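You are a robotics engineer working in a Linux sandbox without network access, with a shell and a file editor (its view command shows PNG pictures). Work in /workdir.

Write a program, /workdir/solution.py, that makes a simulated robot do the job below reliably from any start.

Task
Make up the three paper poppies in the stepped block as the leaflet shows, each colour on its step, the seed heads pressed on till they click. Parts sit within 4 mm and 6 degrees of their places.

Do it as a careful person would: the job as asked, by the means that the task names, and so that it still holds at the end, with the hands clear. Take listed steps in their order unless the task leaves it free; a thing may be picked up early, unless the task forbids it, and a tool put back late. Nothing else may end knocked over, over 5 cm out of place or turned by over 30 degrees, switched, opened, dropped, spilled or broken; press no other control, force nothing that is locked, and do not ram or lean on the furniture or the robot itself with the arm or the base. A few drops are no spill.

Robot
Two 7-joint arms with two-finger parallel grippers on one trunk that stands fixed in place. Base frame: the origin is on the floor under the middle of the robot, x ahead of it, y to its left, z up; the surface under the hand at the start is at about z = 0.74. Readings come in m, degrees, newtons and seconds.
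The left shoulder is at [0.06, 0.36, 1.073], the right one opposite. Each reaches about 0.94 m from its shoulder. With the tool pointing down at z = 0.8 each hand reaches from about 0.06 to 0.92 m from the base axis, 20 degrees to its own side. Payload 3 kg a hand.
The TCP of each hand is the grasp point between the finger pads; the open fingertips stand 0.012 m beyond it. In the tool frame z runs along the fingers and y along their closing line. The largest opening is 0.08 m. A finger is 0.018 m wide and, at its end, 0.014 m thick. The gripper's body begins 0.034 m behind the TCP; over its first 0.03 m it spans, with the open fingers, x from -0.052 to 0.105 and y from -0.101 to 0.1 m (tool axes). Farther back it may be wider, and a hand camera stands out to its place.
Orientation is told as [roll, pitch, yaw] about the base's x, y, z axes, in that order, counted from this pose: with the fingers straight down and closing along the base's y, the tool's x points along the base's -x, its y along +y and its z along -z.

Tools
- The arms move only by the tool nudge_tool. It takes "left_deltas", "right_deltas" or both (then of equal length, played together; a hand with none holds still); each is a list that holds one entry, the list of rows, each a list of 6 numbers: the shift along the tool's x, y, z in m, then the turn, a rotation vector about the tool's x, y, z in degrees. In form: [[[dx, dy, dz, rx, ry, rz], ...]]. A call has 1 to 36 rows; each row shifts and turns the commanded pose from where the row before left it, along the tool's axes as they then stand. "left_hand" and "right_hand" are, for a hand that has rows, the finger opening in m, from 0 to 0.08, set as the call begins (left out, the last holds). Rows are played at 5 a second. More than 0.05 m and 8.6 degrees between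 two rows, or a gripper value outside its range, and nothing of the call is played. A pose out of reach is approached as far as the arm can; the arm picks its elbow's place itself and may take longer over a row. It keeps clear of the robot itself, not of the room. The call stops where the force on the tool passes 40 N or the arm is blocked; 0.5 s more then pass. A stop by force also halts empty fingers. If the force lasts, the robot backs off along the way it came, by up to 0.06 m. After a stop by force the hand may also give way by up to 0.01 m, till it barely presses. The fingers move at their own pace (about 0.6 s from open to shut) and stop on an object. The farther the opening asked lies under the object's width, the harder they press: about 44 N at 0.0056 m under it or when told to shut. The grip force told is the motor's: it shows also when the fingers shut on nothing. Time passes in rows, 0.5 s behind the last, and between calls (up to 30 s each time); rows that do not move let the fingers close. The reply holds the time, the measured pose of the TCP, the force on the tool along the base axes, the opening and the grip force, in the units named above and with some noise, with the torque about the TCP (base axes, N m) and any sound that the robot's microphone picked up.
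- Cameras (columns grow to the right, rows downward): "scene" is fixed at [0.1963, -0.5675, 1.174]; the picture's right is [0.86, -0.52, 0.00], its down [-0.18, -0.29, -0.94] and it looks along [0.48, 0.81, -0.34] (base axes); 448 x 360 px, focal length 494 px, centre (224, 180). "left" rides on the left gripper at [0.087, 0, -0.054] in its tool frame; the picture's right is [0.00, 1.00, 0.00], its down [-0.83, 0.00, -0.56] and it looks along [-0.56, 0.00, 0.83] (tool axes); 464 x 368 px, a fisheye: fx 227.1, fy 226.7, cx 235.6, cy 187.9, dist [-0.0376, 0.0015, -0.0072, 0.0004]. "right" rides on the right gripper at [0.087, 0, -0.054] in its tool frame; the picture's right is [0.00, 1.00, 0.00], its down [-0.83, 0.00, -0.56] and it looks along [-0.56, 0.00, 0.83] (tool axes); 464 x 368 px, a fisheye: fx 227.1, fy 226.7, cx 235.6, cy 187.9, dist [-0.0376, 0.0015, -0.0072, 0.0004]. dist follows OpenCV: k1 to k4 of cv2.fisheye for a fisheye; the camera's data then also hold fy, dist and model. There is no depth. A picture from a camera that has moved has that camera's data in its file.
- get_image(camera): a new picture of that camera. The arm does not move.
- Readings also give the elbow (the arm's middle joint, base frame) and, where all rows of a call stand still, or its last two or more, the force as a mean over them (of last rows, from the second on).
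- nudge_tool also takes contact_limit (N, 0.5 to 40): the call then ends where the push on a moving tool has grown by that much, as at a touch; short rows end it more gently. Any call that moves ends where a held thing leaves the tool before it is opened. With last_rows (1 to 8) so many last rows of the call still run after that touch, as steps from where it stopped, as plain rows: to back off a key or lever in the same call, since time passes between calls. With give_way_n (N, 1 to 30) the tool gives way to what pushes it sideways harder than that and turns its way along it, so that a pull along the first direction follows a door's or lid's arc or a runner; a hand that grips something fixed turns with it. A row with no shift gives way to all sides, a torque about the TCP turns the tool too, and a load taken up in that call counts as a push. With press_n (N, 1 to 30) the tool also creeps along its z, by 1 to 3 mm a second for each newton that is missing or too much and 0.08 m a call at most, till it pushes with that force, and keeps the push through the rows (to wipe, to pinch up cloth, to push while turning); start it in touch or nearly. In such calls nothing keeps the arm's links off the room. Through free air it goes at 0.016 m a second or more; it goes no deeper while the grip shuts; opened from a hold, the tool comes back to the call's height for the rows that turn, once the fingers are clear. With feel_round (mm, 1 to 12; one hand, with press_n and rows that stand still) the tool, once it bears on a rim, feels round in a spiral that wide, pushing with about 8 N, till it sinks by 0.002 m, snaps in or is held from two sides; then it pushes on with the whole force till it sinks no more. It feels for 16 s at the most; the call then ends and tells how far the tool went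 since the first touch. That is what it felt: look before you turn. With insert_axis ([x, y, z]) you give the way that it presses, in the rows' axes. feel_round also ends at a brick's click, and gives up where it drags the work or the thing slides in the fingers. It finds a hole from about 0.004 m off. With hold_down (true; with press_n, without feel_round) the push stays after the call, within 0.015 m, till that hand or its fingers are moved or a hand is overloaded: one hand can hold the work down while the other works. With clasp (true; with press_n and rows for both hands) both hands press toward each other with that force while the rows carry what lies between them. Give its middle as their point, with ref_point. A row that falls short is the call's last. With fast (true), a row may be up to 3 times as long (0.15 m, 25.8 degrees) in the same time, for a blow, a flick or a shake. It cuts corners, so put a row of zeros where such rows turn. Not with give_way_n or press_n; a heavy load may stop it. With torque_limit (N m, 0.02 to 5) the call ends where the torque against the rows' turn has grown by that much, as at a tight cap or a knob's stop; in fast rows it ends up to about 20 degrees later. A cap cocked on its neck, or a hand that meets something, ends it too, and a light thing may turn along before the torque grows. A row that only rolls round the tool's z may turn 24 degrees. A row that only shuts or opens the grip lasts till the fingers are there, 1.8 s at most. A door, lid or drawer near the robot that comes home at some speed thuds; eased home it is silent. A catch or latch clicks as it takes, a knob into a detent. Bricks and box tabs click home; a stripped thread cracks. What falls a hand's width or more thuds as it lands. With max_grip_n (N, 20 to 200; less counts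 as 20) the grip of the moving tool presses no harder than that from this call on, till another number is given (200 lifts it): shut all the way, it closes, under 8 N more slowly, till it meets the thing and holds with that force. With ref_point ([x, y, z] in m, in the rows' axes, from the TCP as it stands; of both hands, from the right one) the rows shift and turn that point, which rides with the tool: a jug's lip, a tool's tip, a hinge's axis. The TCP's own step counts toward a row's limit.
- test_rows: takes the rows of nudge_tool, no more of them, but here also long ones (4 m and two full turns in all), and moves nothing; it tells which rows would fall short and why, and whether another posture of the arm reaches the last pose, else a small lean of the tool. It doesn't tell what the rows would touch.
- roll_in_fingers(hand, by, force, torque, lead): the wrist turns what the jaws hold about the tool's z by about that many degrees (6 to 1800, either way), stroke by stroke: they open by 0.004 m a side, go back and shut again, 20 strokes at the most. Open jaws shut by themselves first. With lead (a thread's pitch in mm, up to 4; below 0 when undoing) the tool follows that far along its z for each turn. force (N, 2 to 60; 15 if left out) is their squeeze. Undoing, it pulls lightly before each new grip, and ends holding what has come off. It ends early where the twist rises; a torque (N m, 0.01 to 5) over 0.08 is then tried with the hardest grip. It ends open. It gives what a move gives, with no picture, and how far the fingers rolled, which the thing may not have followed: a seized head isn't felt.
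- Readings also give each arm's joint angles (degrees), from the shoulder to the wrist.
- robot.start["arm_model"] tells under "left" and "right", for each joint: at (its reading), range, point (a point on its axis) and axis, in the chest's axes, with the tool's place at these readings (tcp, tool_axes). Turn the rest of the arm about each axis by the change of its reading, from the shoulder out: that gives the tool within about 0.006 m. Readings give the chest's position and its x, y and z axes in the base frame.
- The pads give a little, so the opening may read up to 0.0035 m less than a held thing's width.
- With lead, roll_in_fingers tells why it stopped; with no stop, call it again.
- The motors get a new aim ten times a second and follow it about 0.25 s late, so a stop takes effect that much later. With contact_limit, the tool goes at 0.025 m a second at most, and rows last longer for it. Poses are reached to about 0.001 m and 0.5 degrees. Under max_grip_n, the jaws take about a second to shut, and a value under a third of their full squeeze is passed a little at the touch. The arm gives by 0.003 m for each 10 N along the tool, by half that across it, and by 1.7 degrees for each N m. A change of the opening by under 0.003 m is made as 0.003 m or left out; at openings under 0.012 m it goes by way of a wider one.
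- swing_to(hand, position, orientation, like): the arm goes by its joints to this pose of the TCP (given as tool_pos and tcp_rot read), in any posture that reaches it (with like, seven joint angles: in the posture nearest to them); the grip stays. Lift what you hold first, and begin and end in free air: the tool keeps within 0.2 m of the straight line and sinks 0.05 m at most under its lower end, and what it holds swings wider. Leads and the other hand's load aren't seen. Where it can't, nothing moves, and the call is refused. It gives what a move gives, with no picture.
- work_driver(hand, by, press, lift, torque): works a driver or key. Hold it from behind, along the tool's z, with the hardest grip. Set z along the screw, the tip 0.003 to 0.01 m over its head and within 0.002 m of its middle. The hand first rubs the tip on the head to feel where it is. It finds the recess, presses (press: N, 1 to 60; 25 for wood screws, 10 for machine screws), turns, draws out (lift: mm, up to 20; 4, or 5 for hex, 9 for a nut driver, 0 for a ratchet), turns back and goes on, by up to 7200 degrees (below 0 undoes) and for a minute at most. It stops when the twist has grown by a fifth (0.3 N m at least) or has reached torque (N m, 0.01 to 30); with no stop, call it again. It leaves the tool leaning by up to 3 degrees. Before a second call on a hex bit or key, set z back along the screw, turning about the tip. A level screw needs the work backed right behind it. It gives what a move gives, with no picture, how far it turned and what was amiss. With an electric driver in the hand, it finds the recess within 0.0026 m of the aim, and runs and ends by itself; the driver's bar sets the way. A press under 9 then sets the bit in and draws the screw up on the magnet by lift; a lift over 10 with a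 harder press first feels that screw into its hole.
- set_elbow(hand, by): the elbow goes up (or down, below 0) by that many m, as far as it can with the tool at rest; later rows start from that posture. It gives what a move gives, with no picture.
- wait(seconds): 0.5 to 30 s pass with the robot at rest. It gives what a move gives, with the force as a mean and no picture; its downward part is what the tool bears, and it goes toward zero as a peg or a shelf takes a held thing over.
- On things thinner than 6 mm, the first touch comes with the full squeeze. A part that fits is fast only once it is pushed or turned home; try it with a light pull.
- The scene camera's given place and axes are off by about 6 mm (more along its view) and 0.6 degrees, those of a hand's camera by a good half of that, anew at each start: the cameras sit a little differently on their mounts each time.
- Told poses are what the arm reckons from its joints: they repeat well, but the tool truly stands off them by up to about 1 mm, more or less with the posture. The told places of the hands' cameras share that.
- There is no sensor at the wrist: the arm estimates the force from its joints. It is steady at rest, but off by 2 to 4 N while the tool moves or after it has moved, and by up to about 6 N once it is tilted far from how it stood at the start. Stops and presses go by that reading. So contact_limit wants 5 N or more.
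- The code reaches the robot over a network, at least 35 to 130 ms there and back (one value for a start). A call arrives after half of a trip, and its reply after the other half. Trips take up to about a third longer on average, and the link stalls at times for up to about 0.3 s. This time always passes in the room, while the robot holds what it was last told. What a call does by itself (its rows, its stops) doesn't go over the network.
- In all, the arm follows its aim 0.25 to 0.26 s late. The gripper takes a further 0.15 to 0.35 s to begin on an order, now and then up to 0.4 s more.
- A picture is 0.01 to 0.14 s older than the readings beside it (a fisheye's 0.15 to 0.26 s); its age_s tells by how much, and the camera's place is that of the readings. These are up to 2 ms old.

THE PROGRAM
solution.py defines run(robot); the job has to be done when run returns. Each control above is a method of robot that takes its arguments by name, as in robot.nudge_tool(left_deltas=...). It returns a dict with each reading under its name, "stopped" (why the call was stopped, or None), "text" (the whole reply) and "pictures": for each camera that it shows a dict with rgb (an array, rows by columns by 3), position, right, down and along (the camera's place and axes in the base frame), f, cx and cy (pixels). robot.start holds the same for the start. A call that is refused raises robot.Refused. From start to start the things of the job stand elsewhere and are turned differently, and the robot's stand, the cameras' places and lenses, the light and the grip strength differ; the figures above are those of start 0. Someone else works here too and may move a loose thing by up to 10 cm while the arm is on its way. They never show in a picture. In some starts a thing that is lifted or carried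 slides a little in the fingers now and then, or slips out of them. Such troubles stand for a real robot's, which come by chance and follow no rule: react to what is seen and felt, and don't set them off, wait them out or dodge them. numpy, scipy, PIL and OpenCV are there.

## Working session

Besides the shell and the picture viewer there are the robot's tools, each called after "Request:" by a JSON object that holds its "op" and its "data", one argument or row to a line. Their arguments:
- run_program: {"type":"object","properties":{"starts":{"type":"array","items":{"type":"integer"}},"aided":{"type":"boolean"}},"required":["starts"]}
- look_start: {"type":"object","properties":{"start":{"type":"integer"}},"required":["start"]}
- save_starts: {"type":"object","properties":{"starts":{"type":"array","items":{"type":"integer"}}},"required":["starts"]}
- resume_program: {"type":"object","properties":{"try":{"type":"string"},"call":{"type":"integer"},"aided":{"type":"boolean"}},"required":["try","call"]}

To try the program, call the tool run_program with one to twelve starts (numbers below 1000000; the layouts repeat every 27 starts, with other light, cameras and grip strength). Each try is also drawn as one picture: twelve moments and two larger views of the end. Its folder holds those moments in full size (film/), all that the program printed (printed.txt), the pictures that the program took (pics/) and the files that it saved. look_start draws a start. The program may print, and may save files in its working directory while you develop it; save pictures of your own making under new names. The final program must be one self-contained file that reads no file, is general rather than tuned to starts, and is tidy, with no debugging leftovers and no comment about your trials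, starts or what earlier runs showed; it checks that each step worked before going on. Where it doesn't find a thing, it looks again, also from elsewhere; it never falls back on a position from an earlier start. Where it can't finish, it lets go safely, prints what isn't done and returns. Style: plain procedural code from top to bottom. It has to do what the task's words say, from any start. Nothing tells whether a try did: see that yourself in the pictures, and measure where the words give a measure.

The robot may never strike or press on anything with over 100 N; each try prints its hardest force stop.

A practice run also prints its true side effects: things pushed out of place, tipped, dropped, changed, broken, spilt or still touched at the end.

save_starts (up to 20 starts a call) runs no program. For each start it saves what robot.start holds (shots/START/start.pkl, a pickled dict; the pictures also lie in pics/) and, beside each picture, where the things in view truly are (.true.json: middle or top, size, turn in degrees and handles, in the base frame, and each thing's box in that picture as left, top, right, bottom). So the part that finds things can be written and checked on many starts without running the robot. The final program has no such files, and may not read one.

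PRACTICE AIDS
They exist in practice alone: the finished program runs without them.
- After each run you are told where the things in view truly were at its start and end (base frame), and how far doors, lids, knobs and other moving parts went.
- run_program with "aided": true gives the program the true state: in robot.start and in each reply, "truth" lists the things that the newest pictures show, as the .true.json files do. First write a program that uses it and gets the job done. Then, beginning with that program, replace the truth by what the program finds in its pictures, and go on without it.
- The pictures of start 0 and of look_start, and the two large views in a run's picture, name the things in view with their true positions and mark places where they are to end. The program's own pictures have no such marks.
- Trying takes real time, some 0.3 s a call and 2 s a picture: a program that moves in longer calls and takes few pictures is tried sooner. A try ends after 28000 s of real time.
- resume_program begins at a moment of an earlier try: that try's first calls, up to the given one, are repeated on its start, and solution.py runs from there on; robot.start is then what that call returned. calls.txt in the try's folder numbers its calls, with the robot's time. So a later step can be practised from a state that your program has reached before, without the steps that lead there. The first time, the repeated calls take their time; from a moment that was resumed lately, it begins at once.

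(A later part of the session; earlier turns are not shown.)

Request:
{"op": "run_program", "data": {
  "starts": [112,113,103,115,121,122,123,126,127,128,129,131],
  "aided": true
}}

```text
start 112: the program ran to its end; ended at 992 s after 647 calls; force stops 0; side effects: none; picture: runs/050_start112/film.png
truly, at the start (base frame, m): stepped block middle [0.692, 0.354, 0.767], turned 74.0 degrees; poppy stem middle [0.829, 0.204, 0.814], turned -91.0 degrees; leaf collar middle [0.525, 0.429, 0.751], turned -37.0 degrees; large orange petal cup middle [0.682, 0.132, 0.754], turned -102.0 degrees; small orange petal cup middle [0.834, 0.44, 0.753], turned -56.0 degrees; poppy stem middle [0.828, 0.152, 0.814], turned -91.0 degrees; leaf collar middle [0.428, 0.121, 0.751], turned 40.0 degrees; large yellow petal cup middle [0.654, 0.57, 0.754], turned -9.0 degrees; small yellow petal cup middle [0.502, 0.291, 0.753], turned 30.0 degrees; poppy stem middle [0.827, 0.1, 0.814], turned -91.0 degrees; leaf collar middle [0.577, 0.014, 0.751], turned 50.0 degrees; large pink petal cup middle [0.796, 0.573, 0.754], turned 129.0 degrees; small pink petal cup middle [0.835, 0.282, 0.753], turned -145.0 degrees; seed head middle [0.586, 0.11, 0.749], turned -177.0 degrees; seed head middle [0.863, 0.009, 0.749], turned 49.0 degrees; seed head middle [0.77, 0.005, 0.749], turned -109.0 degrees
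truly, at the end (base frame, m): stepped block middle [0.692, 0.354, 0.767], turned 74.0 degrees; poppy stem middle [0.718, 0.445, 0.814], turned -17.0 degrees; leaf collar middle [0.718, 0.445, 0.807], turned -87.0 degrees; large orange petal cup middle [0.666, 0.264, 0.896], turned -71.0 degrees; small orange petal cup middle [0.666, 0.265, 0.903], turned -72.0 degrees; poppy stem middle [0.692, 0.355, 0.826], turned -77.0 degrees; leaf collar middle [0.667, 0.265, 0.831], turned 109.0 degrees; large yellow petal cup middle [0.692, 0.355, 0.884], turned 3.0 degrees; small yellow petal cup middle [0.693, 0.355, 0.891], turned 21.0 degrees; poppy stem middle [0.666, 0.264, 0.838], turned -107.0 degrees; leaf collar middle [0.692, 0.355, 0.819], turned -158.0 degrees; large pink petal cup middle [0.718, 0.445, 0.872], turned 5.0 degrees; small pink petal cup middle [0.718, 0.445, 0.879], turned -161.0 degrees; seed head middle [0.666, 0.264, 0.914], turned -60.0 degrees; seed head middle [0.718, 0.445, 0.89], turned -22.0 degrees; seed head middle [0.692, 0.355, 0.902], turned -36.0 degrees
collar: the collar is not where it was
The three poppies are made up.
cpu 38 pics 144 calls 452

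start 113: the program ran to its end; ended at 1092 s after 698 calls; force stops 0; side effects: none; picture: runs/050_start113/film.png
truly, at the start (base frame, m): stepped block middle [0.68, 0.242, 0.767], turned -85.0 degrees; poppy stem middle [0.809, 0.121, 0.814], turned -97.0 degrees; leaf collar middle [0.575, 0.375, 0.751], turned -95.0 degrees; large orange petal cup middle [0.664, -0.002, 0.754], turned -168.0 degrees; small orange petal cup middle [0.779, 0.492, 0.753], turned -52.0 degrees; poppy stem middle [0.803, 0.069, 0.814], turned -97.0 degrees; leaf collar middle [0.476, 0.515, 0.751], turned 66.0 degrees; large yellow petal cup middle [0.573, 0.628, 0.754], turned -169.0 degrees; small yellow petal cup middle [0.533, 0.206, 0.753], turned 174.0 degrees; poppy stem middle [0.796, 0.018, 0.814], turned -97.0 degrees; leaf collar middle [0.44, 0.158, 0.751], turned 99.0 degrees; large pink petal cup middle [0.648, 0.505, 0.754], turned -17.0 degrees; small pink petal cup middle [0.783, 0.251, 0.753], turned 32.0 degrees; seed head middle [0.516, 0.27, 0.749], turned 151.0 degrees; seed head middle [0.455, 0.369, 0.749], turned 58.0 degrees; seed head middle [0.87, -0.109, 0.749], turned 125.0 degrees
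truly, at the end (base frame, m): stepped block middle [0.68, 0.242, 0.767], turned -85.0 degrees; poppy stem middle [0.68, 0.242, 0.826], turned 176.0 degrees; leaf collar middle [0.68, 0.242, 0.819], turned -139.0 degrees; large orange petal cup middle [0.672, 0.336, 0.896], turned -157.0 degrees; small orange petal cup middle [0.672, 0.335, 0.903], turned 128.0 degrees; poppy stem middle [0.688, 0.148, 0.814], turned -34.0 degrees; leaf collar middle [0.672, 0.335, 0.831], turned 129.0 degrees; large yellow petal cup middle [0.68, 0.242, 0.884], turned 131.0 degrees; small yellow petal cup middle [0.68, 0.242, 0.891], turned 128.0 degrees; poppy stem middle [0.672, 0.335, 0.838], turned -109.0 degrees; leaf collar middle [0.688, 0.149, 0.807], turned 114.0 degrees; large pink petal cup middle [0.688, 0.148, 0.872], turned -13.0 degrees; small pink petal cup middle [0.689, 0.148, 0.879], turned -48.0 degrees; seed head middle [0.688, 0.148, 0.89], turned -60.0 degrees; seed head middle [0.68, 0.242, 0.902], turned -66.0 degrees; seed head middle [0.672, 0.335, 0.914], turned -63.0 degrees
stem: the small pink is not where it was
The three poppies are made up.
cpu 42 pics 150 calls 489

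start 103: the program ran to its end; ended at 1086 s after 700 calls; force stops 0; side effects: none; picture: runs/050_start103/film.png
truly, at the start (base frame, m): stepped block middle [0.667, 0.28, 0.767], turned -90.0 degrees; poppy stem middle [0.808, 0.047, 0.814], turned -85.0 degrees; leaf collar middle [0.405, 0.313, 0.751], turned -100.0 degrees; large orange petal cup middle [0.672, 0.022, 0.754], turned -171.0 degrees; small orange petal cup middle [0.532, 0.354, 0.753], turned 159.0 degrees; poppy stem middle [0.812, -0.005, 0.814], turned -85.0 degrees; leaf collar middle [0.378, 0.091, 0.751], turned -86.0 degrees; large yellow petal cup middle [0.446, 0.51, 0.754], turned -113.0 degrees; small yellow petal cup middle [0.528, 0.237, 0.753], turned 130.0 degrees; poppy stem middle [0.816, -0.056, 0.814], turned -85.0 degrees; leaf collar middle [0.526, 0.144, 0.751], turned 34.0 degrees; large pink petal cup middle [0.77, 0.392, 0.754], turned -15.0 degrees; small pink petal cup middle [0.791, 0.295, 0.753], turned -173.0 degrees; seed head middle [0.665, -0.092, 0.749], turned 138.0 degrees; seed head middle [0.573, -0.079, 0.749], turned -66.0 degrees; seed head middle [0.806, -0.132, 0.749], turned 116.0 degrees
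truly, at the end (base frame, m): stepped block middle [0.667, 0.28, 0.767], turned -90.0 degrees; poppy stem middle [0.668, 0.186, 0.814], turned -85.0 degrees; leaf collar middle [0.668, 0.281, 0.819], turned -143.0 degrees; large orange petal cup middle [0.667, 0.374, 0.896], turned -162.0 degrees; small orange petal cup middle [0.667, 0.374, 0.903], turned 127.0 degrees; poppy stem middle [0.667, 0.28, 0.826], turned -86.0 degrees; leaf collar middle [0.668, 0.187, 0.807], turned -70.0 degrees; large yellow petal cup middle [0.667, 0.28, 0.884], turned -161.0 degrees; small yellow petal cup middle [0.667, 0.281, 0.891], turned 125.0 degrees; poppy stem middle [0.667, 0.374, 0.838], turned -79.0 degrees; leaf collar middle [0.667, 0.373, 0.831], turned 126.0 degrees; large pink petal cup middle [0.668, 0.187, 0.872], turned -88.0 degrees; small pink petal cup middle [0.668, 0.187, 0.879], turned 125.0 degrees; seed head middle [0.668, 0.186, 0.89], turned 130.0 degrees; seed head middle [0.667, 0.374, 0.914], turned -45.0 degrees; seed head middle [0.667, 0.28, 0.902], turned -53.0 degrees
head: the left hand did not get there: stopped in row 5 (left hand): the held thing left the tool; the commanded pose is now the measured one
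The three poppies are made up.
cpu 41 pics 150 calls 494

start 115: the program ran to its end; ended at 998 s after 649 calls; force stops 0; side effects: none; picture: runs/050_start115/film.png
truly, at the start (base frame, m): stepped block middle [0.571, 0.293, 0.767], turned 92.0 degrees; poppy stem middle [0.808, 0.116, 0.814], turned -88.0 degrees; leaf collar middle [0.439, 0.358, 0.751], turned 124.0 degrees; large orange petal cup middle [0.455, 0.15, 0.754], turned -90.0 degrees; small orange petal cup middle [0.803, 0.455, 0.753], turned 32.0 degrees; poppy stem middle [0.81, 0.064, 0.814], turned -88.0 degrees; leaf collar middle [0.496, 0.021, 0.751], turned -103.0 degrees; large yellow petal cup middle [0.498, 0.501, 0.754], turned 76.0 degrees; small yellow petal cup middle [0.733, -0.054, 0.753], turned 5.0 degrees; poppy stem middle [0.813, 0.012, 0.814], turned -88.0 degrees; leaf collar middle [0.589, -0.054, 0.751], turned 21.0 degrees; large pink petal cup middle [0.692, 0.45, 0.754], turned 19.0 degrees; small pink petal cup middle [0.79, 0.241, 0.753], turned -150.0 degrees; seed head middle [0.574, 0.014, 0.749], turned -19.0 degrees; seed head middle [0.413, 0.282, 0.749], turned -62.0 degrees; seed head middle [0.566, 0.099, 0.749], turned -152.0 degrees
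truly, at the end (base frame, m): stepped block middle [0.571, 0.293, 0.767], turned 92.0 degrees; poppy stem middle [0.567, 0.387, 0.814], turned -71.0 degrees; leaf collar middle [0.567, 0.387, 0.807], turned 111.0 degrees; large orange petal cup middle [0.575, 0.2, 0.896], turned -50.0 degrees; small orange petal cup middle [0.574, 0.2, 0.903], turned 36.0 degrees; poppy stem middle [0.571, 0.294, 0.826], turned -86.0 degrees; leaf collar middle [0.571, 0.293, 0.819], turned -141.0 degrees; large yellow petal cup middle [0.57, 0.294, 0.884], turned 20.0 degrees; small yellow petal cup middle [0.57, 0.294, 0.891], turned 37.0 degrees; poppy stem middle [0.574, 0.2, 0.838], turned -115.0 degrees; leaf collar middle [0.575, 0.2, 0.831], turned 128.0 degrees; large pink petal cup middle [0.567, 0.387, 0.872], turned 19.0 degrees; small pink petal cup middle [0.567, 0.387, 0.879], turned -143.0 degrees; seed head middle [0.571, 0.294, 0.902], turned -58.0 degrees; seed head middle [0.567, 0.387, 0.89], turned -55.0 degrees; seed head middle [0.574, 0.2, 0.914], turned 168.0 degrees
stem: the head is not where it was
The three poppies are made up.
cpu 43 pics 146 calls 455

start 121: the program ran to its end; ended at 1174 s after 750 calls; force stops 0; side effects: none; picture: runs/050_start121/film.png
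truly, at the start (base frame, m): stepped block middle [0.66, 0.288, 0.767], turned -89.0 degrees; poppy stem middle [0.808, 0.021, 0.814], turned -92.0 degrees; leaf collar middle [0.476, 0.357, 0.751], turned -32.0 degrees; large orange petal cup middle [0.666, -0.047, 0.754], turned 71.0 degrees; small orange petal cup middle [0.788, 0.374, 0.753], turned 140.0 degrees; poppy stem middle [0.806, -0.031, 0.814], turned -92.0 degrees; leaf collar middle [0.544, 0.245, 0.751], turned -11.0 degrees; large yellow petal cup middle [0.501, 0.488, 0.754], turned -112.0 degrees; small yellow petal cup middle [0.746, 0.141, 0.753], turned -85.0 degrees; poppy stem middle [0.804, -0.083, 0.814], turned -92.0 degrees; leaf collar middle [0.534, 0.163, 0.751], turned 167.0 degrees; large pink petal cup middle [0.776, 0.494, 0.754], turned -14.0 degrees; small pink petal cup middle [0.781, 0.263, 0.753], turned 88.0 degrees; seed head middle [0.512, -0.03, 0.749], turned 114.0 degrees; seed head middle [0.707, 0.072, 0.749], turned 146.0 degrees; seed head middle [0.509, 0.104, 0.749], turned 16.0 degrees
truly, at the end (base frame, m): stepped block middle [0.66, 0.288, 0.767], turned -89.0 degrees; poppy stem middle [0.662, 0.194, 0.814], turned -106.0 degrees; leaf collar middle [0.662, 0.194, 0.807], turned -70.0 degrees; large orange petal cup middle [0.658, 0.382, 0.896], turned 129.0 degrees; small orange petal cup middle [0.658, 0.382, 0.903], turned -142.0 degrees; poppy stem middle [0.66, 0.288, 0.826], turned -62.0 degrees; leaf collar middle [0.66, 0.288, 0.819], turned -142.0 degrees; large yellow petal cup middle [0.66, 0.288, 0.884], turned -161.0 degrees; small yellow petal cup middle [0.66, 0.288, 0.891], turned -55.0 degrees; poppy stem middle [0.658, 0.382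, 0.838], turned -70.0 degrees; leaf collar middle [0.658, 0.381, 0.831], turned 126.0 degrees; large pink petal cup middle [0.662, 0.194, 0.872], turned -157.0 degrees; small pink petal cup middle [0.662, 0.194, 0.879], turned 34.0 degrees; seed head middle [0.662, 0.194, 0.89], turned -59.0 degrees; seed head middle [0.658, 0.382, 0.914], turned -21.0 degrees; seed head middle [0.66, 0.288, 0.902], turned 98.0 degrees
stem: the small orange is not where it was
collar: the left hand did not get there: stopped in row 4 (left hand): the held thing left the tool; the commanded pose is now the measured one
head: the left hand did not get there: stopped in row 8 (left hand): the held thing left the tool; the commanded pose is now the measured one
The three poppies are made up.
cpu 48 pics 176 calls 510

start 122: the program ran to its end; ended at 1648 s after 1082 calls; force stops 0; side effects: none; picture: runs/050_start122/film.png
truly, at the start (base frame, m): stepped block middle [0.653, 0.278, 0.767], turned 96.0 degrees; poppy stem middle [0.772, 0.039, 0.814], turned -91.0 degrees; leaf collar middle [0.691, 0.49, 0.751], turned 101.0 degrees; large orange petal cup middle [0.663, -0.054, 0.754], turned -90.0 degrees; small orange petal cup middle [0.803, 0.344, 0.753], turned 48.0 degrees; poppy stem middle [0.771, -0.013, 0.814], turned -91.0 degrees; leaf collar middle [0.482, 0.358, 0.751], turned -131.0 degrees; large yellow petal cup middle [0.505, 0.485, 0.754], turned -30.0 degrees; small yellow petal cup middle [0.414, 0.184, 0.753], turned -63.0 degrees; poppy stem middle [0.77, -0.065, 0.814], turned -91.0 degrees; leaf collar middle [0.579, 0.087, 0.751], turned -175.0 degrees; large pink petal cup middle [0.789, 0.499, 0.754], turned -17.0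 degrees; small pink petal cup middle [0.533, -0.048, 0.753], turned -34.0 degrees; seed head middle [0.556, 0.149, 0.749], turned 10.0 degrees; seed head middle [0.855, -0.016, 0.749], turned 22.0 degrees; seed head middle [0.374, -0.064, 0.749], turned 143.0 degrees
truly, at the end (base frame, m): stepped block middle [0.653, 0.278, 0.767], turned 96.0 degrees; poppy stem middle [0.642, 0.371, 0.814], turned -54.0 degrees; leaf collar middle [0.663, 0.184, 0.831], turned 132.0 degrees; large orange petal cup middle [0.663, 0.185, 0.896], turned -47.0 degrees; small orange petal cup middle [0.663, 0.185, 0.903], turned 42.0 degrees; poppy stem middle [0.653, 0.278, 0.826], turned -72.0 degrees; leaf collar middle [0.642, 0.372, 0.807], turned -64.0 degrees; large yellow petal cup middle [0.653, 0.278, 0.884], turned -47.0 degrees; small yellow petal cup middle [0.653, 0.278, 0.891], turned -50.0 degrees; poppy stem middle [0.663, 0.185, 0.838], turned -99.0 degrees; leaf collar middle [0.653, 0.278, 0.819], turned 46.0 degrees; large pink petal cup middle [0.642, 0.372, 0.872], turned -49.0 degrees; small pink petal cup middle [0.642, 0.372, 0.879], turned 39.0 degrees; seed head middle [0.642, 0.371, 0.89], turned -61.0 degrees; seed head middle [0.844, -0.022, 0.756], turned -3.0 degrees; seed head middle [0.653, 0.278, 0.903], turned -55.0 degrees
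collar: the right hand did not get there: stopped in row 5 (right hand): the held thing left the tool; the commanded pose is now the measured one
head: no head is to be seen
head: no head is to be seen
head: no head is to be seen
head: no head is to be seen
head: no head is to be seen
head: no head is to be seen
Not done: the head of the orange flower is not on, nor what comes after it
cpu 88 pics 317 calls 674

start 123: the program ran to its end; ended at 993 s after 645 calls; force stops 0; side effects: none; picture: runs/050_start123/film.png
truly, at the start (base frame, m): stepped block middle [0.405, 0.386, 0.767], turned -89.0 degrees; poppy stem middle [0.814, 0.233, 0.814], turned -91.0 degrees; leaf collar middle [0.548, 0.38, 0.751], turned -73.0 degrees; large orange petal cup middle [0.546, 0.257, 0.754], turned 27.0 degrees; small orange petal cup middle [0.665, 0.527, 0.753], turned 117.0 degrees; poppy stem middle [0.813, 0.181, 0.814], turned -91.0 degrees; leaf collar middle [0.687, 0.216, 0.751], turned 17.0 degrees; large yellow petal cup middle [0.555, 0.585, 0.754], turned -8.0 degrees; small yellow petal cup middle [0.782, 0.002, 0.753], turned 11.0 degrees; poppy stem middle [0.811, 0.129, 0.814], turned -91.0 degrees; leaf collar middle [0.682, 0.008, 0.751], turned -84.0 degrees; large pink petal cup middle [0.79, 0.569, 0.754], turned 2.0 degrees; small pink petal cup middle [0.751, 0.469, 0.753], turned -7.0 degrees; seed head middle [0.754, 0.105, 0.749], turned -71.0 degrees; seed head middle [0.739, 0.338, 0.749], turned -68.0 degrees; seed head middle [0.654, 0.394, 0.749], turned -153.0 degrees
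truly, at the end (base frame, m): stepped block middle [0.405, 0.386, 0.767], turned -89.0 degrees; leaf collar middle [0.406, 0.292, 0.807], turned -69.0 degrees; large orange petal cup middle [0.403, 0.48, 0.896], turned 55.0 degrees; small orange petal cup middle [0.404, 0.48, 0.903], turned 127.0 degrees; poppy stem middle [0.405, 0.386, 0.826], turned -1.0 degrees; leaf collar middle [0.403, 0.48, 0.831], turned -55.0 degrees; large yellow petal cup middle [0.404, 0.386, 0.884], turned -18.0 degrees; small yellow petal cup middle [0.404, 0.386, 0.891], turned 33.0 degrees; poppy stem middle [0.406, 0.292, 0.814], turned -31.0 degrees; leaf collar middle [0.405, 0.387, 0.819], turned 38.0 degrees; large pink petal cup middle [0.405, 0.292, 0.872], turned -162.0 degrees; small pink petal cup middle [0.405, 0.292, 0.879], turned -52.0 degrees; seed head middle [0.404, 0.48, 0.914], turned -20.0 degrees; seed head middle [0.406, 0.292, 0.89], turned -127.0 degrees; seed head middle [0.405, 0.386, 0.902], turned -55.0 degrees; lantern base middle [0.645, -0.38, 0.755], turned -90.0 degrees
stem: the head is not where it was
The three poppies are made up.
cpu 43 pics 145 calls 452

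start 126: the program ran to its end; ended at 1074 s after 699 calls; force stops 0; side effects: none; picture: runs/050_start126/film.png
truly, at the start (base frame, m): stepped block middle [0.665, 0.25, 0.767], turned -90.0 degrees; poppy stem middle [0.713, 0.054, 0.814], turned -96.0 degrees; leaf collar middle [0.771, 0.343, 0.751], turned 116.0 degrees; large orange petal cup middle [0.516, 0.108, 0.754], turned 116.0 degrees; small orange petal cup middle [0.792, 0.455, 0.753], turned -60.0 degrees; poppy stem middle [0.707, 0.002, 0.814], turned -96.0 degrees; leaf collar middle [0.451, 0.359, 0.751], turned 48.0 degrees; large yellow petal cup middle [0.528, 0.59, 0.754], turned 85.0 degrees; small yellow petal cup middle [0.799, 0.155, 0.753], turned -136.0 degrees; poppy stem middle [0.701, -0.05, 0.814], turned -96.0 degrees; leaf collar middle [0.536, 0.478, 0.751], turned 25.0 degrees; large pink petal cup middle [0.666, 0.47, 0.754], turned -7.0 degrees; small pink petal cup middle [0.818, 0.247, 0.753], turned -87.0 degrees; seed head middle [0.574, 0.219, 0.749], turned -73.0 degrees; seed head middle [0.54, 0.293, 0.749], turned 41.0 degrees; seed head middle [0.568, 0.013, 0.749], turned -40.0 degrees
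truly, at the end (base frame, m): stepped block middle [0.665, 0.25, 0.767], turned -90.0 degrees; poppy stem middle [0.665, 0.156, 0.814], turned -77.0 degrees; leaf collar middle [0.665, 0.157, 0.807], turned 111.0 degrees; large orange petal cup middle [0.664, 0.344, 0.896], turned 127.0 degrees; small orange petal cup middle [0.664, 0.344, 0.903], turned -145.0 degrees; poppy stem middle [0.665, 0.25, 0.826], turned -79.0 degrees; leaf collar middle [0.665, 0.25, 0.819], turned 37.0 degrees; large yellow petal cup middle [0.665, 0.25, 0.884], turned 54.0 degrees; small yellow petal cup middle [0.665, 0.25, 0.891], turned 125.0 degrees; poppy stem middle [0.665, 0.344, 0.838], turned -69.0 degrees; leaf collar middle [0.664, 0.344, 0.831], turned 125.0 degrees; large pink petal cup middle [0.665, 0.156, 0.872], turned -17.0 degrees; small pink petal cup middle [0.665, 0.156, 0.879], turned -144.0 degrees; seed head middle [0.665, 0.156, 0.89], turned -50.0 degrees; seed head middle [0.665, 0.25, 0.902], turned -68.0 degrees; seed head middle [0.664, 0.344, 0.914], turned -46.0 degrees
stem: the small pink is not where it was
The three poppies are made up.
cpu 44 pics 150 calls 503

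start 127: the program ran to its end; ended at 942 s after 639 calls; force stops 0; side effects: none; picture: runs/050_start127/film.png
truly, at the start (base frame, m): stepped block middle [0.666, 0.251, 0.767], turned -89.0 degrees; poppy stem middle [0.812, 0.031, 0.814], turned -85.0 degrees; leaf collar middle [0.443, 0.304, 0.751], turned -12.0 degrees; large orange petal cup middle [0.465, -0.007, 0.754], turned -162.0 degrees; small orange petal cup middle [0.757, 0.395, 0.753], turned 73.0 degrees; poppy stem middle [0.817, -0.021, 0.814], turned -85.0 degrees; leaf collar middle [0.56, 0.24, 0.751], turned 59.0 degrees; large yellow petal cup middle [0.625, 0.468, 0.754], turned -108.0 degrees; small yellow petal cup middle [0.802, 0.143, 0.753], turned -69.0 degrees; poppy stem middle [0.822, -0.073, 0.814], turned -85.0 degrees; leaf collar middle [0.514, 0.128, 0.751], turned 50.0 degrees; large pink petal cup middle [0.775, 0.507, 0.754], turned -110.0 degrees; small pink petal cup middle [0.797, 0.26, 0.753], turned 73.0 degrees; seed head middle [0.664, 0.079, 0.749], turned 30.0 degrees; seed head middle [0.737, -0.044, 0.749], turned 4.0 degrees; seed head middle [0.457, 0.229, 0.749], turned -34.0 degrees
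truly, at the end (base frame, m): stepped block middle [0.666, 0.251, 0.767], turned -89.0 degrees; poppy stem middle [0.668, 0.157, 0.814], turned -88.0 degrees; leaf collar middle [0.663, 0.345, 0.831], turned -53.0 degrees; large orange petal cup middle [0.663, 0.346, 0.896], turned -88.0 degrees; small orange petal cup middle [0.663, 0.345, 0.903], turned 39.0 degrees; poppy stem middle [0.666, 0.251, 0.826], turned -85.0 degrees; leaf collar middle [0.667, 0.158, 0.807], turned 111.0 degrees; large yellow petal cup middle [0.665, 0.252, 0.884], turned -92.0 degrees; small yellow petal cup middle [0.666, 0.252, 0.891], turned -144.0 degrees; poppy stem middle [0.663, 0.345, 0.838], turned -69.0 degrees; leaf collar middle [0.666, 0.252, 0.819], turned 38.0 degrees; large pink petal cup middle [0.667, 0.158, 0.872], turned 129.0 degrees; small pink petal cup middle [0.668, 0.158, 0.879], turned 38.0 degrees; seed head middle [0.668, 0.157, 0.89], turned -65.0 degrees; seed head middle [0.663, 0.345, 0.914], turned -45.0 degrees; seed head middle [0.666, 0.251, 0.902], turned -78.0 degrees
The three poppies are made up.
cpu 34 pics 136 calls 455

start 128: the program ran to its end; ended at 867 s after 596 calls; force stops 0; side effects: none; picture: runs/050_start128/film.png
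truly, at the start (base frame, m): stepped block middle [0.633, 0.285, 0.767], turned -97.0 degrees; poppy stem middle [0.807, 0.039, 0.814], turned -90.0 degrees; leaf collar middle [0.796, 0.185, 0.751], turned 32.0 degrees; large orange petal cup middle [0.624, -0.095, 0.754], turned 132.0 degrees; small orange petal cup middle [0.78, 0.456, 0.753], turned 172.0 degrees; poppy stem middle [0.806, -0.013, 0.814], turned -90.0 degrees; leaf collar middle [0.497, 0.207, 0.751], turned 155.0 degrees; large yellow petal cup middle [0.441, 0.344, 0.754], turned -74.0 degrees; small yellow petal cup middle [0.576, 0.019, 0.753], turned -127.0 degrees; poppy stem middle [0.806, -0.065, 0.814], turned -90.0 degrees; leaf collar middle [0.745, 0.091, 0.751], turned -95.0 degrees; large pink petal cup middle [0.564, 0.508, 0.754], turned -176.0 degrees; small pink petal cup middle [0.78, 0.292, 0.753], turned -163.0 degrees; seed head middle [0.547, 0.099, 0.749], turned -153.0 degrees; seed head middle [0.649, 0.092, 0.749], turned -40.0 degrees; seed head middle [0.386, 0.106, 0.749], turned 169.0 degrees
truly, at the end (base frame, m): stepped block middle [0.633, 0.285, 0.767], turned -97.0 degrees; poppy stem middle [0.622, 0.191, 0.814], turned -104.0 degrees; leaf collar middle [0.632, 0.285, 0.819], turned 30.0 degrees; large orange petal cup middle [0.645, 0.378, 0.896], turned -169.0 degrees; small orange petal cup middle [0.645, 0.378, 0.903], turned 120.0 degrees; poppy stem middle [0.633, 0.285, 0.826], turned -82.0 degrees; leaf collar middle [0.622, 0.191, 0.807], turned 102.0 degrees; large yellow petal cup middle [0.633, 0.285, 0.884], turned -97.0 degrees; small yellow petal cup middle [0.632, 0.285, 0.891], turned -63.0 degrees; poppy stem middle [0.645,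 0.378, 0.838], turned -82.0 degrees; leaf collar middle [0.645, 0.378, 0.831], turned -63.0 degrees; large pink petal cup middle [0.622, 0.192, 0.872], turned -171.0 degrees; small pink petal cup middle [0.622, 0.192, 0.879], turned 115.0 degrees; seed head middle [0.633, 0.285, 0.902], turned -61.0 degrees; seed head middle [0.645, 0.378, 0.914], turned -14.0 degrees; seed head middle [0.622, 0.192, 0.89], turned -66.0 degrees
The three poppies are made up.
cpu 31 pics 127 calls 435

start 129: the program ran to its end; ended at 1121 s after 723 calls; force stops 0; side effects: none; picture: runs/050_start129/film.png
truly, at the start (base frame, m): stepped block middle [0.656, 0.311, 0.767], turned -90.0 degrees; poppy stem middle [0.802, 0.109, 0.814], turned -103.0 degrees; leaf collar middle [0.513, 0.534, 0.751], turned 164.0 degrees; large orange petal cup middle [0.624, 0.062, 0.754], turned -121.0 degrees; small orange petal cup middle [0.776, 0.419, 0.753], turned 22.0 degrees; poppy stem middle [0.79, 0.058, 0.814], turned -103.0 degrees; leaf collar middle [0.471, 0.256, 0.751], turned 141.0 degrees; large yellow petal cup middle [0.694, 0.532, 0.754], turned 37.0 degrees; small yellow petal cup middle [0.757, -0.065, 0.753], turned -3.0 degrees; poppy stem middle [0.779, 0.008, 0.814], turned -103.0 degrees; leaf collar middle [0.578, 0.254, 0.751], turned 79.0 degrees; large pink petal cup middle [0.431, 0.369, 0.754], turned 8.0 degrees; small pink petal cup middle [0.775, 0.324, 0.753], turned -42.0 degrees; seed head middle [0.651, -0.043, 0.749], turned 126.0 degrees; seed head middle [0.54, 0.094, 0.749], turned 76.0 degrees; seed head middle [0.763, 0.225, 0.749], turned 131.0 degrees
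truly, at the end (base frame, m): stepped block middle [0.656, 0.311, 0.767], turned -90.0 degrees; poppy stem middle [0.656, 0.216, 0.814], turned -58.0 degrees; leaf collar middle [0.656, 0.217, 0.807], turned 111.0 degrees; large orange petal cup middle [0.655, 0.405, 0.896], turned -91.0 degrees; small orange petal cup middle [0.655, 0.405, 0.903], turned 36.0 degrees; poppy stem middle [0.656, 0.31, 0.826], turned -58.0 degrees; leaf collar middle [0.656, 0.31, 0.819], turned 37.0 degrees; large yellow petal cup middle [0.656, 0.311, 0.884], turned -18.0 degrees; small yellow petal cup middle [0.656, 0.311, 0.891], turned 39.0 degrees; poppy stem middle [0.656, 0.405, 0.838], turned -55.0 degrees; leaf collar middle [0.656, 0.404, 0.831], turned 135.0 degrees; large pink petal cup middle [0.656, 0.217, 0.872], turned -17.0 degrees; small pink petal cup middle [0.656, 0.217, 0.879], turned -144.0 degrees; seed head middle [0.656, 0.216, 0.89], turned -52.0 degrees; seed head middle [0.656, 0.31, 0.902], turned -57.0 degrees; seed head middle [0.656, 0.405, 0.914], turned 158.0 degrees
head: the left hand did not get there: stopped in row 6 (left hand): the held thing left the tool; the commanded pose is now the measured one
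The three poppies are made up.
cpu 43 pics 161 calls 506

start 131: the program ran to its end; ended at 1045 s after 671 calls; force stops 0; side effects: none; picture: runs/050_start131/film.png
truly, at the start (base frame, m): stepped block middle [0.684, 0.292, 0.767], turned -89.0 degrees; poppy stem middle [0.8, 0.093, 0.814], turned -90.0 degrees; leaf collar middle [0.405, 0.357, 0.751], turned 178.0 degrees; large orange petal cup middle [0.688, 0.015, 0.754], turned 131.0 degrees; small orange petal cup middle [0.778, 0.406, 0.753], turned -67.0 degrees; poppy stem middle [0.8, 0.041, 0.814], turned -90.0 degrees; leaf collar middle [0.535, 0.025, 0.751], turned -100.0 degrees; large yellow petal cup middle [0.383, 0.509, 0.754], turned 134.0 degrees; small yellow petal cup middle [0.792, 0.264, 0.753], turned -82.0 degrees; poppy stem middle [0.8, -0.011, 0.814], turned -90.0 degrees; leaf collar middle [0.564, 0.477, 0.751], turned 22.0 degrees; large pink petal cup middle [0.693, 0.535, 0.754], turned -146.0 degrees; small pink petal cup middle [0.6, 0.198, 0.753], turned 91.0 degrees; seed head middle [0.565, 0.375, 0.749], turned 54.0 degrees; seed head middle [0.456, 0.239, 0.749], turned -136.0 degrees; seed head middle [0.483, 0.327, 0.749], turned -170.0 degrees
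truly, at the end (base frame, m): stepped block middle [0.684, 0.292, 0.767], turned -89.0 degrees; poppy stem middle [0.685, 0.198, 0.814], turned -45.0 degrees; leaf collar middle [0.684, 0.292, 0.819], turned 37.0 degrees; large orange petal cup middle [0.683, 0.386, 0.896], turned 128.0 degrees; small orange petal cup middle [0.684, 0.386, 0.903], turned -53.0 degrees; poppy stem middle [0.684, 0.292, 0.826], turned -60.0 degrees; leaf collar middle [0.685, 0.198, 0.807], turned -70.0 degrees; large yellow petal cup middle [0.684, 0.291, 0.884], turned 127.0 degrees; small yellow petal cup middle [0.684, 0.292, 0.891], turned -144.0 degrees; poppy stem middle [0.683, 0.386, 0.838], turned -70.0 degrees; leaf collar middle [0.684, 0.385, 0.831], turned -55.0 degrees; large pink petal cup middle [0.685, 0.198, 0.872], turned 127.0 degrees; small pink petal cup middle [0.685, 0.198, 0.879], turned 36.0 degrees; seed head middle [0.684, 0.292, 0.902], turned -37.0 degrees; seed head middle [0.683, 0.386, 0.914], turned -44.0 degrees; seed head middle [0.685, 0.198, 0.89], turned -78.0 degrees
The three poppies are made up.
cpu 34 pics 138 calls 485
```

```bash
cd /workdir/tmp; python3 spin.py 50; grep -B8 -A2 "TROUBLE" ../runs/050_start122/log.txt | head -40 | cut -c1-220; grep -n "SURVEY" ../runs/050_start122/log.txt | head -8
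```

```text
050_start103 leaf [1, 0, 0] large [0, 1, 2] small [1, -1, -1] | p49-50 collar2 +3 (check_sea 1); p63-64 collar0 +8 (check_sea 1)
050_start112 leaf [0, 1, -1] large [-1, 1, 3] small [-2, 1, -1] | p101-102 small2 -10 (check_sea 4)
050_start113 leaf [-1, -1, -1] large [-1, 0, 0] small [-3, -3, 1] | p78-79 collar0 +8 (check_sea 1); p107-108 small2 +5 (check_sea 4); p115-116 small1 -4 (check_sea 4)
050_start115 leaf [1, 0, -1] large [2, 0, -1] small [-2, -1, -1] | p95-96 large0 +4 (check_sea 3); p109-110 small1 +5 (check_sea 4); p117-118 small0 -5 (check_sea 4)
050_start121 leaf [0, 0, -1] large [2, 0, 4] small [1, -2, -3] | p114-115 small2 -4 (check_sea 4); p128-129 small0 +5 (check_sea 4)
050_start122 leaf [1, 3, 0] large [1, 1, -1] small [0, -2, -3] | p82-83 collar1 +3 (check_sea 1); p118-119 small2 +11 (check_sea 4); p132-133 small0 +6 (check_sea 4)
050_start123 leaf [-1, 0, 0] large [0, -1, -1] small [0, -4, 1] | 
050_start126 leaf [0, 0, 1] large [1, 0, 1] small [-1, -1, 0] | p80-81 collar0 +168 (check_sea 1); p82-83 collar0 +12 (check_sea 2)
050_start127 leaf [1, 0, 0] large [1, -3, 2] small [2, -1, 1] | 
050_start128 leaf [-1, 0, -1] large [0, 0, -2] small [1, -2, -4] | 
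050_start129 leaf [10, 0, 1] large [-1, 0, 1] small [0, 3, 0] | p101-102 small2 -11 (check_sea 4); p159-160 collar0 +10 (check_sea 4)
050_start131 leaf [-1, -1, -1] large [1, 0, 0] small [0, -1, -1] | p75-76 large2 +3 (check_sea 3); p103-104 small1 +10 (check_sea 4)
    t=189 r n=2 move [853.8 -17.  790.3] [0.1, 26.2, -158.2] F [0.0, -0.9, 0.3] op 0.0451  
    t=191 r n=10 feel_to [852.9 -17.5 756.5] [0.1, 26.2, -158.2] F [-0.2, -0.6, -0.1] op 0.0451  
  feel short [-0.7 -0.2 -0.3]
  pic 34 right
  close head v2 m0.62 moved [-0.2 -0.1  0.2] est-true [ 0.5 -0.7  0.2] tilt 90.0/90 yaw 21/22.0
    t=192 r n=2 move [853.1 -17.5 756.5] [-0.2, 25.6, -158.4] F [-0.1, -0.9, -0.3] op 0.0451  
    t=196 r n=7 set_fingers [853.1 -17.5 756.5] [-0.2, 25.6, -158.4] F [-0.1, -0.9, -0.3] op 0.0173  
    t=197 r n=5 move [852.8 -17.6 795.8] [-0.2, 25.6, -158.4] F [-0.3, -1.8, -0.2] op 0.0124 stopped in row 5 (right hand): the held thing left the tool; the commanded pose is now the measured one 
TROUBLE the right hand did not get there: stopped in row 5 (right hand): the held thing left the tool; the commanded pose is now the measured one match 0.6179775280898876
    t=198 l n=2 recover [ 421.7  502.4 1047.7] [-0.2, 0.2, -1.0] F [-2.3, -0.7, -0.2] op 0.0217  
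    t=202 r n=17 recover [ 852.7  -18.7 1029.8] [-0.2, 25.6, -158.4] F [-0.2, -0.3, -0.7] op 0.0  
--
    t=950 l n=7 set_fingers [632.2 263.9 962.7] [0.1, 0.0, -53.7] F [-0.8, 0.7, -1.5] op 0.0  
    t=951 l n=2 move [651.7 277.7 948.8] [0.0, 0.0, -53.7] F [-1.1, 0.1, -1.4] op 0.0  
    t=952 l n=3 move [652.1 277.9 935.5] [0.0, 0.0, -53.7] F [-0.9, 0.1, 0.7] op 0.0  
    t=953 l n=4 push [652.  277.8 933. ] [0.1, 0.0, -53.7] F [-0.7, 0.6, 0.3] op 0.0  
    t=955 l n=4 push [652.8 278.4 930.8] [0.1, 0.0, -53.7] F [-0.7, -0.2, 0.1] op 0.0  
    t=956 l n=4 push [652.3 277.4 930.1] [0.1, 0.0, -53.7] F [-0.8, -0.3, 1.6] op 0.0  ['heard: snap']
    t=958 l n=5 move [652.3 278.5 963.2] [0.1, 0.0, -53.7] F [-1.1, 1.1, -2.2] op 0.03  
  pressed True ['heard: snap']
TROUBLE no head is to be seen match 0.7083333333333334
    t=959 l n=6 recover [ 652.1  278.2 1029.3] [0.1, 0.0, -53.7] F [-1.3, 0.6, -0.8] op 0.03  
    t=960 r n=2 recover [ 420.8 -499.1 1052.8] [-0.1, 0.0, 0.0] F [-0.5, -0.6, -0.5] op 0.034  
--
  pic 182 right
    t=1085 r n=8 move [ 569.8   50.2 1050.4] [-0.1, 0.0, 90.0] F [-1.3, 0.3, -0.6] op 0.034  
  pic 183 right
    t=1087 r n=7 move [ 749.7  -70.9 1049.7] [-0.1, 0.0, 90.1] F [-0.6, -0.2, 0.0] op 0.034  
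  pic 184 right
    t=1088 r n=4 move [ 709.8 -100.3 1050.3] [-0.2, 0.0, 90.0] F [-0.2, -0.1, 0.0] op 0.034  
  pic 185 right
SURVEYED 0 of 1 [array([ 5.7,  4.5, -4.5]), array([-0.8,  2.2,  3.2])]
TROUBLE no head is to be seen match 0.9269406392694064
    t=1093 l n=2 recover [ 419.3  500.2 1049.6] [0.0, 0.3, 0.1] F [-1.3, -0.4, -1.4] op 0.03  
    t=1094 r n=2 recover [ 709.8  -99.8 1050.3] [-0.1, 0.0, 90.1] F [-0.1, -0.1, -0.1] op 0.034  
--
  pic 215 right
    t=1222 r n=8 move [ 570.4   49.8 1049.9] [0.0, 0.1, 90.1] F [-0.7, -0.8, -0.4] op 0.034  
  pic 216 right
    t=1224 r n=7 move [ 749.5  -70.6 1049.6] [0.0, 0.0, 90.1] F [-0.3, 0.2, 0.7] op 0.034  
1:SURVEY
26:SURVEYED 15 of 15 [array([ 5.7,  4.5, -4.5]), array([-0.8,  2.2,  3.2])]
156:SURVEY
229:SURVEYED 11 of 12 [array([ 5.7,  4.5, -4.5]), array([-0.8,  2.2,  3.2])]
803:SURVEY
875:SURVEYED 0 of 1 [array([ 5.7,  4.5, -4.5]), array([-0.8,  2.2,  3.2])]
879:SURVEY
952:SURVEYED 0 of 1 [array([ 5.7,  4.5, -4.5]), array([-0.8,  2.2,  3.2])]
```

```bash
cd /workdir && ls && cat mk.sh && wc -l dev/p*.py && cat tmp/lg.sh
```

```text
dev
mk.sh
pics
runs
shots
solution.py
start0
tmp
#!/bin/sh
cd /workdir
cat dev/p[1-9].py > solution.py
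[ "$1" = final ] || cat dev/dbg.py >> solution.py
python3 -m py_compile solution.py && rm -rf __pycache__ && wc -l solution.py
  124 dev/p1.py
  263 dev/p2.py
  173 dev/p3.py
  240 dev/p4.py
  568 dev/p5.py
 1368 total
#!/bin/sh
# lg.sh run start from_pic to_pic [all]
awk -v a=$3 -v b=$4 '/^  pic/{n=$2; next} n>=a && n<=b {print "p" n, $0}' /workdir/runs/$(printf %03d $1)_start$2/log.txt | if [ -z "$5" ]; then grep -v '     t='; else cat; fi | sed 's/  */ /g; s/the force on the tool changed by as much as was asked.*/TOUCH/' | cut -c1-${W:-165}
```

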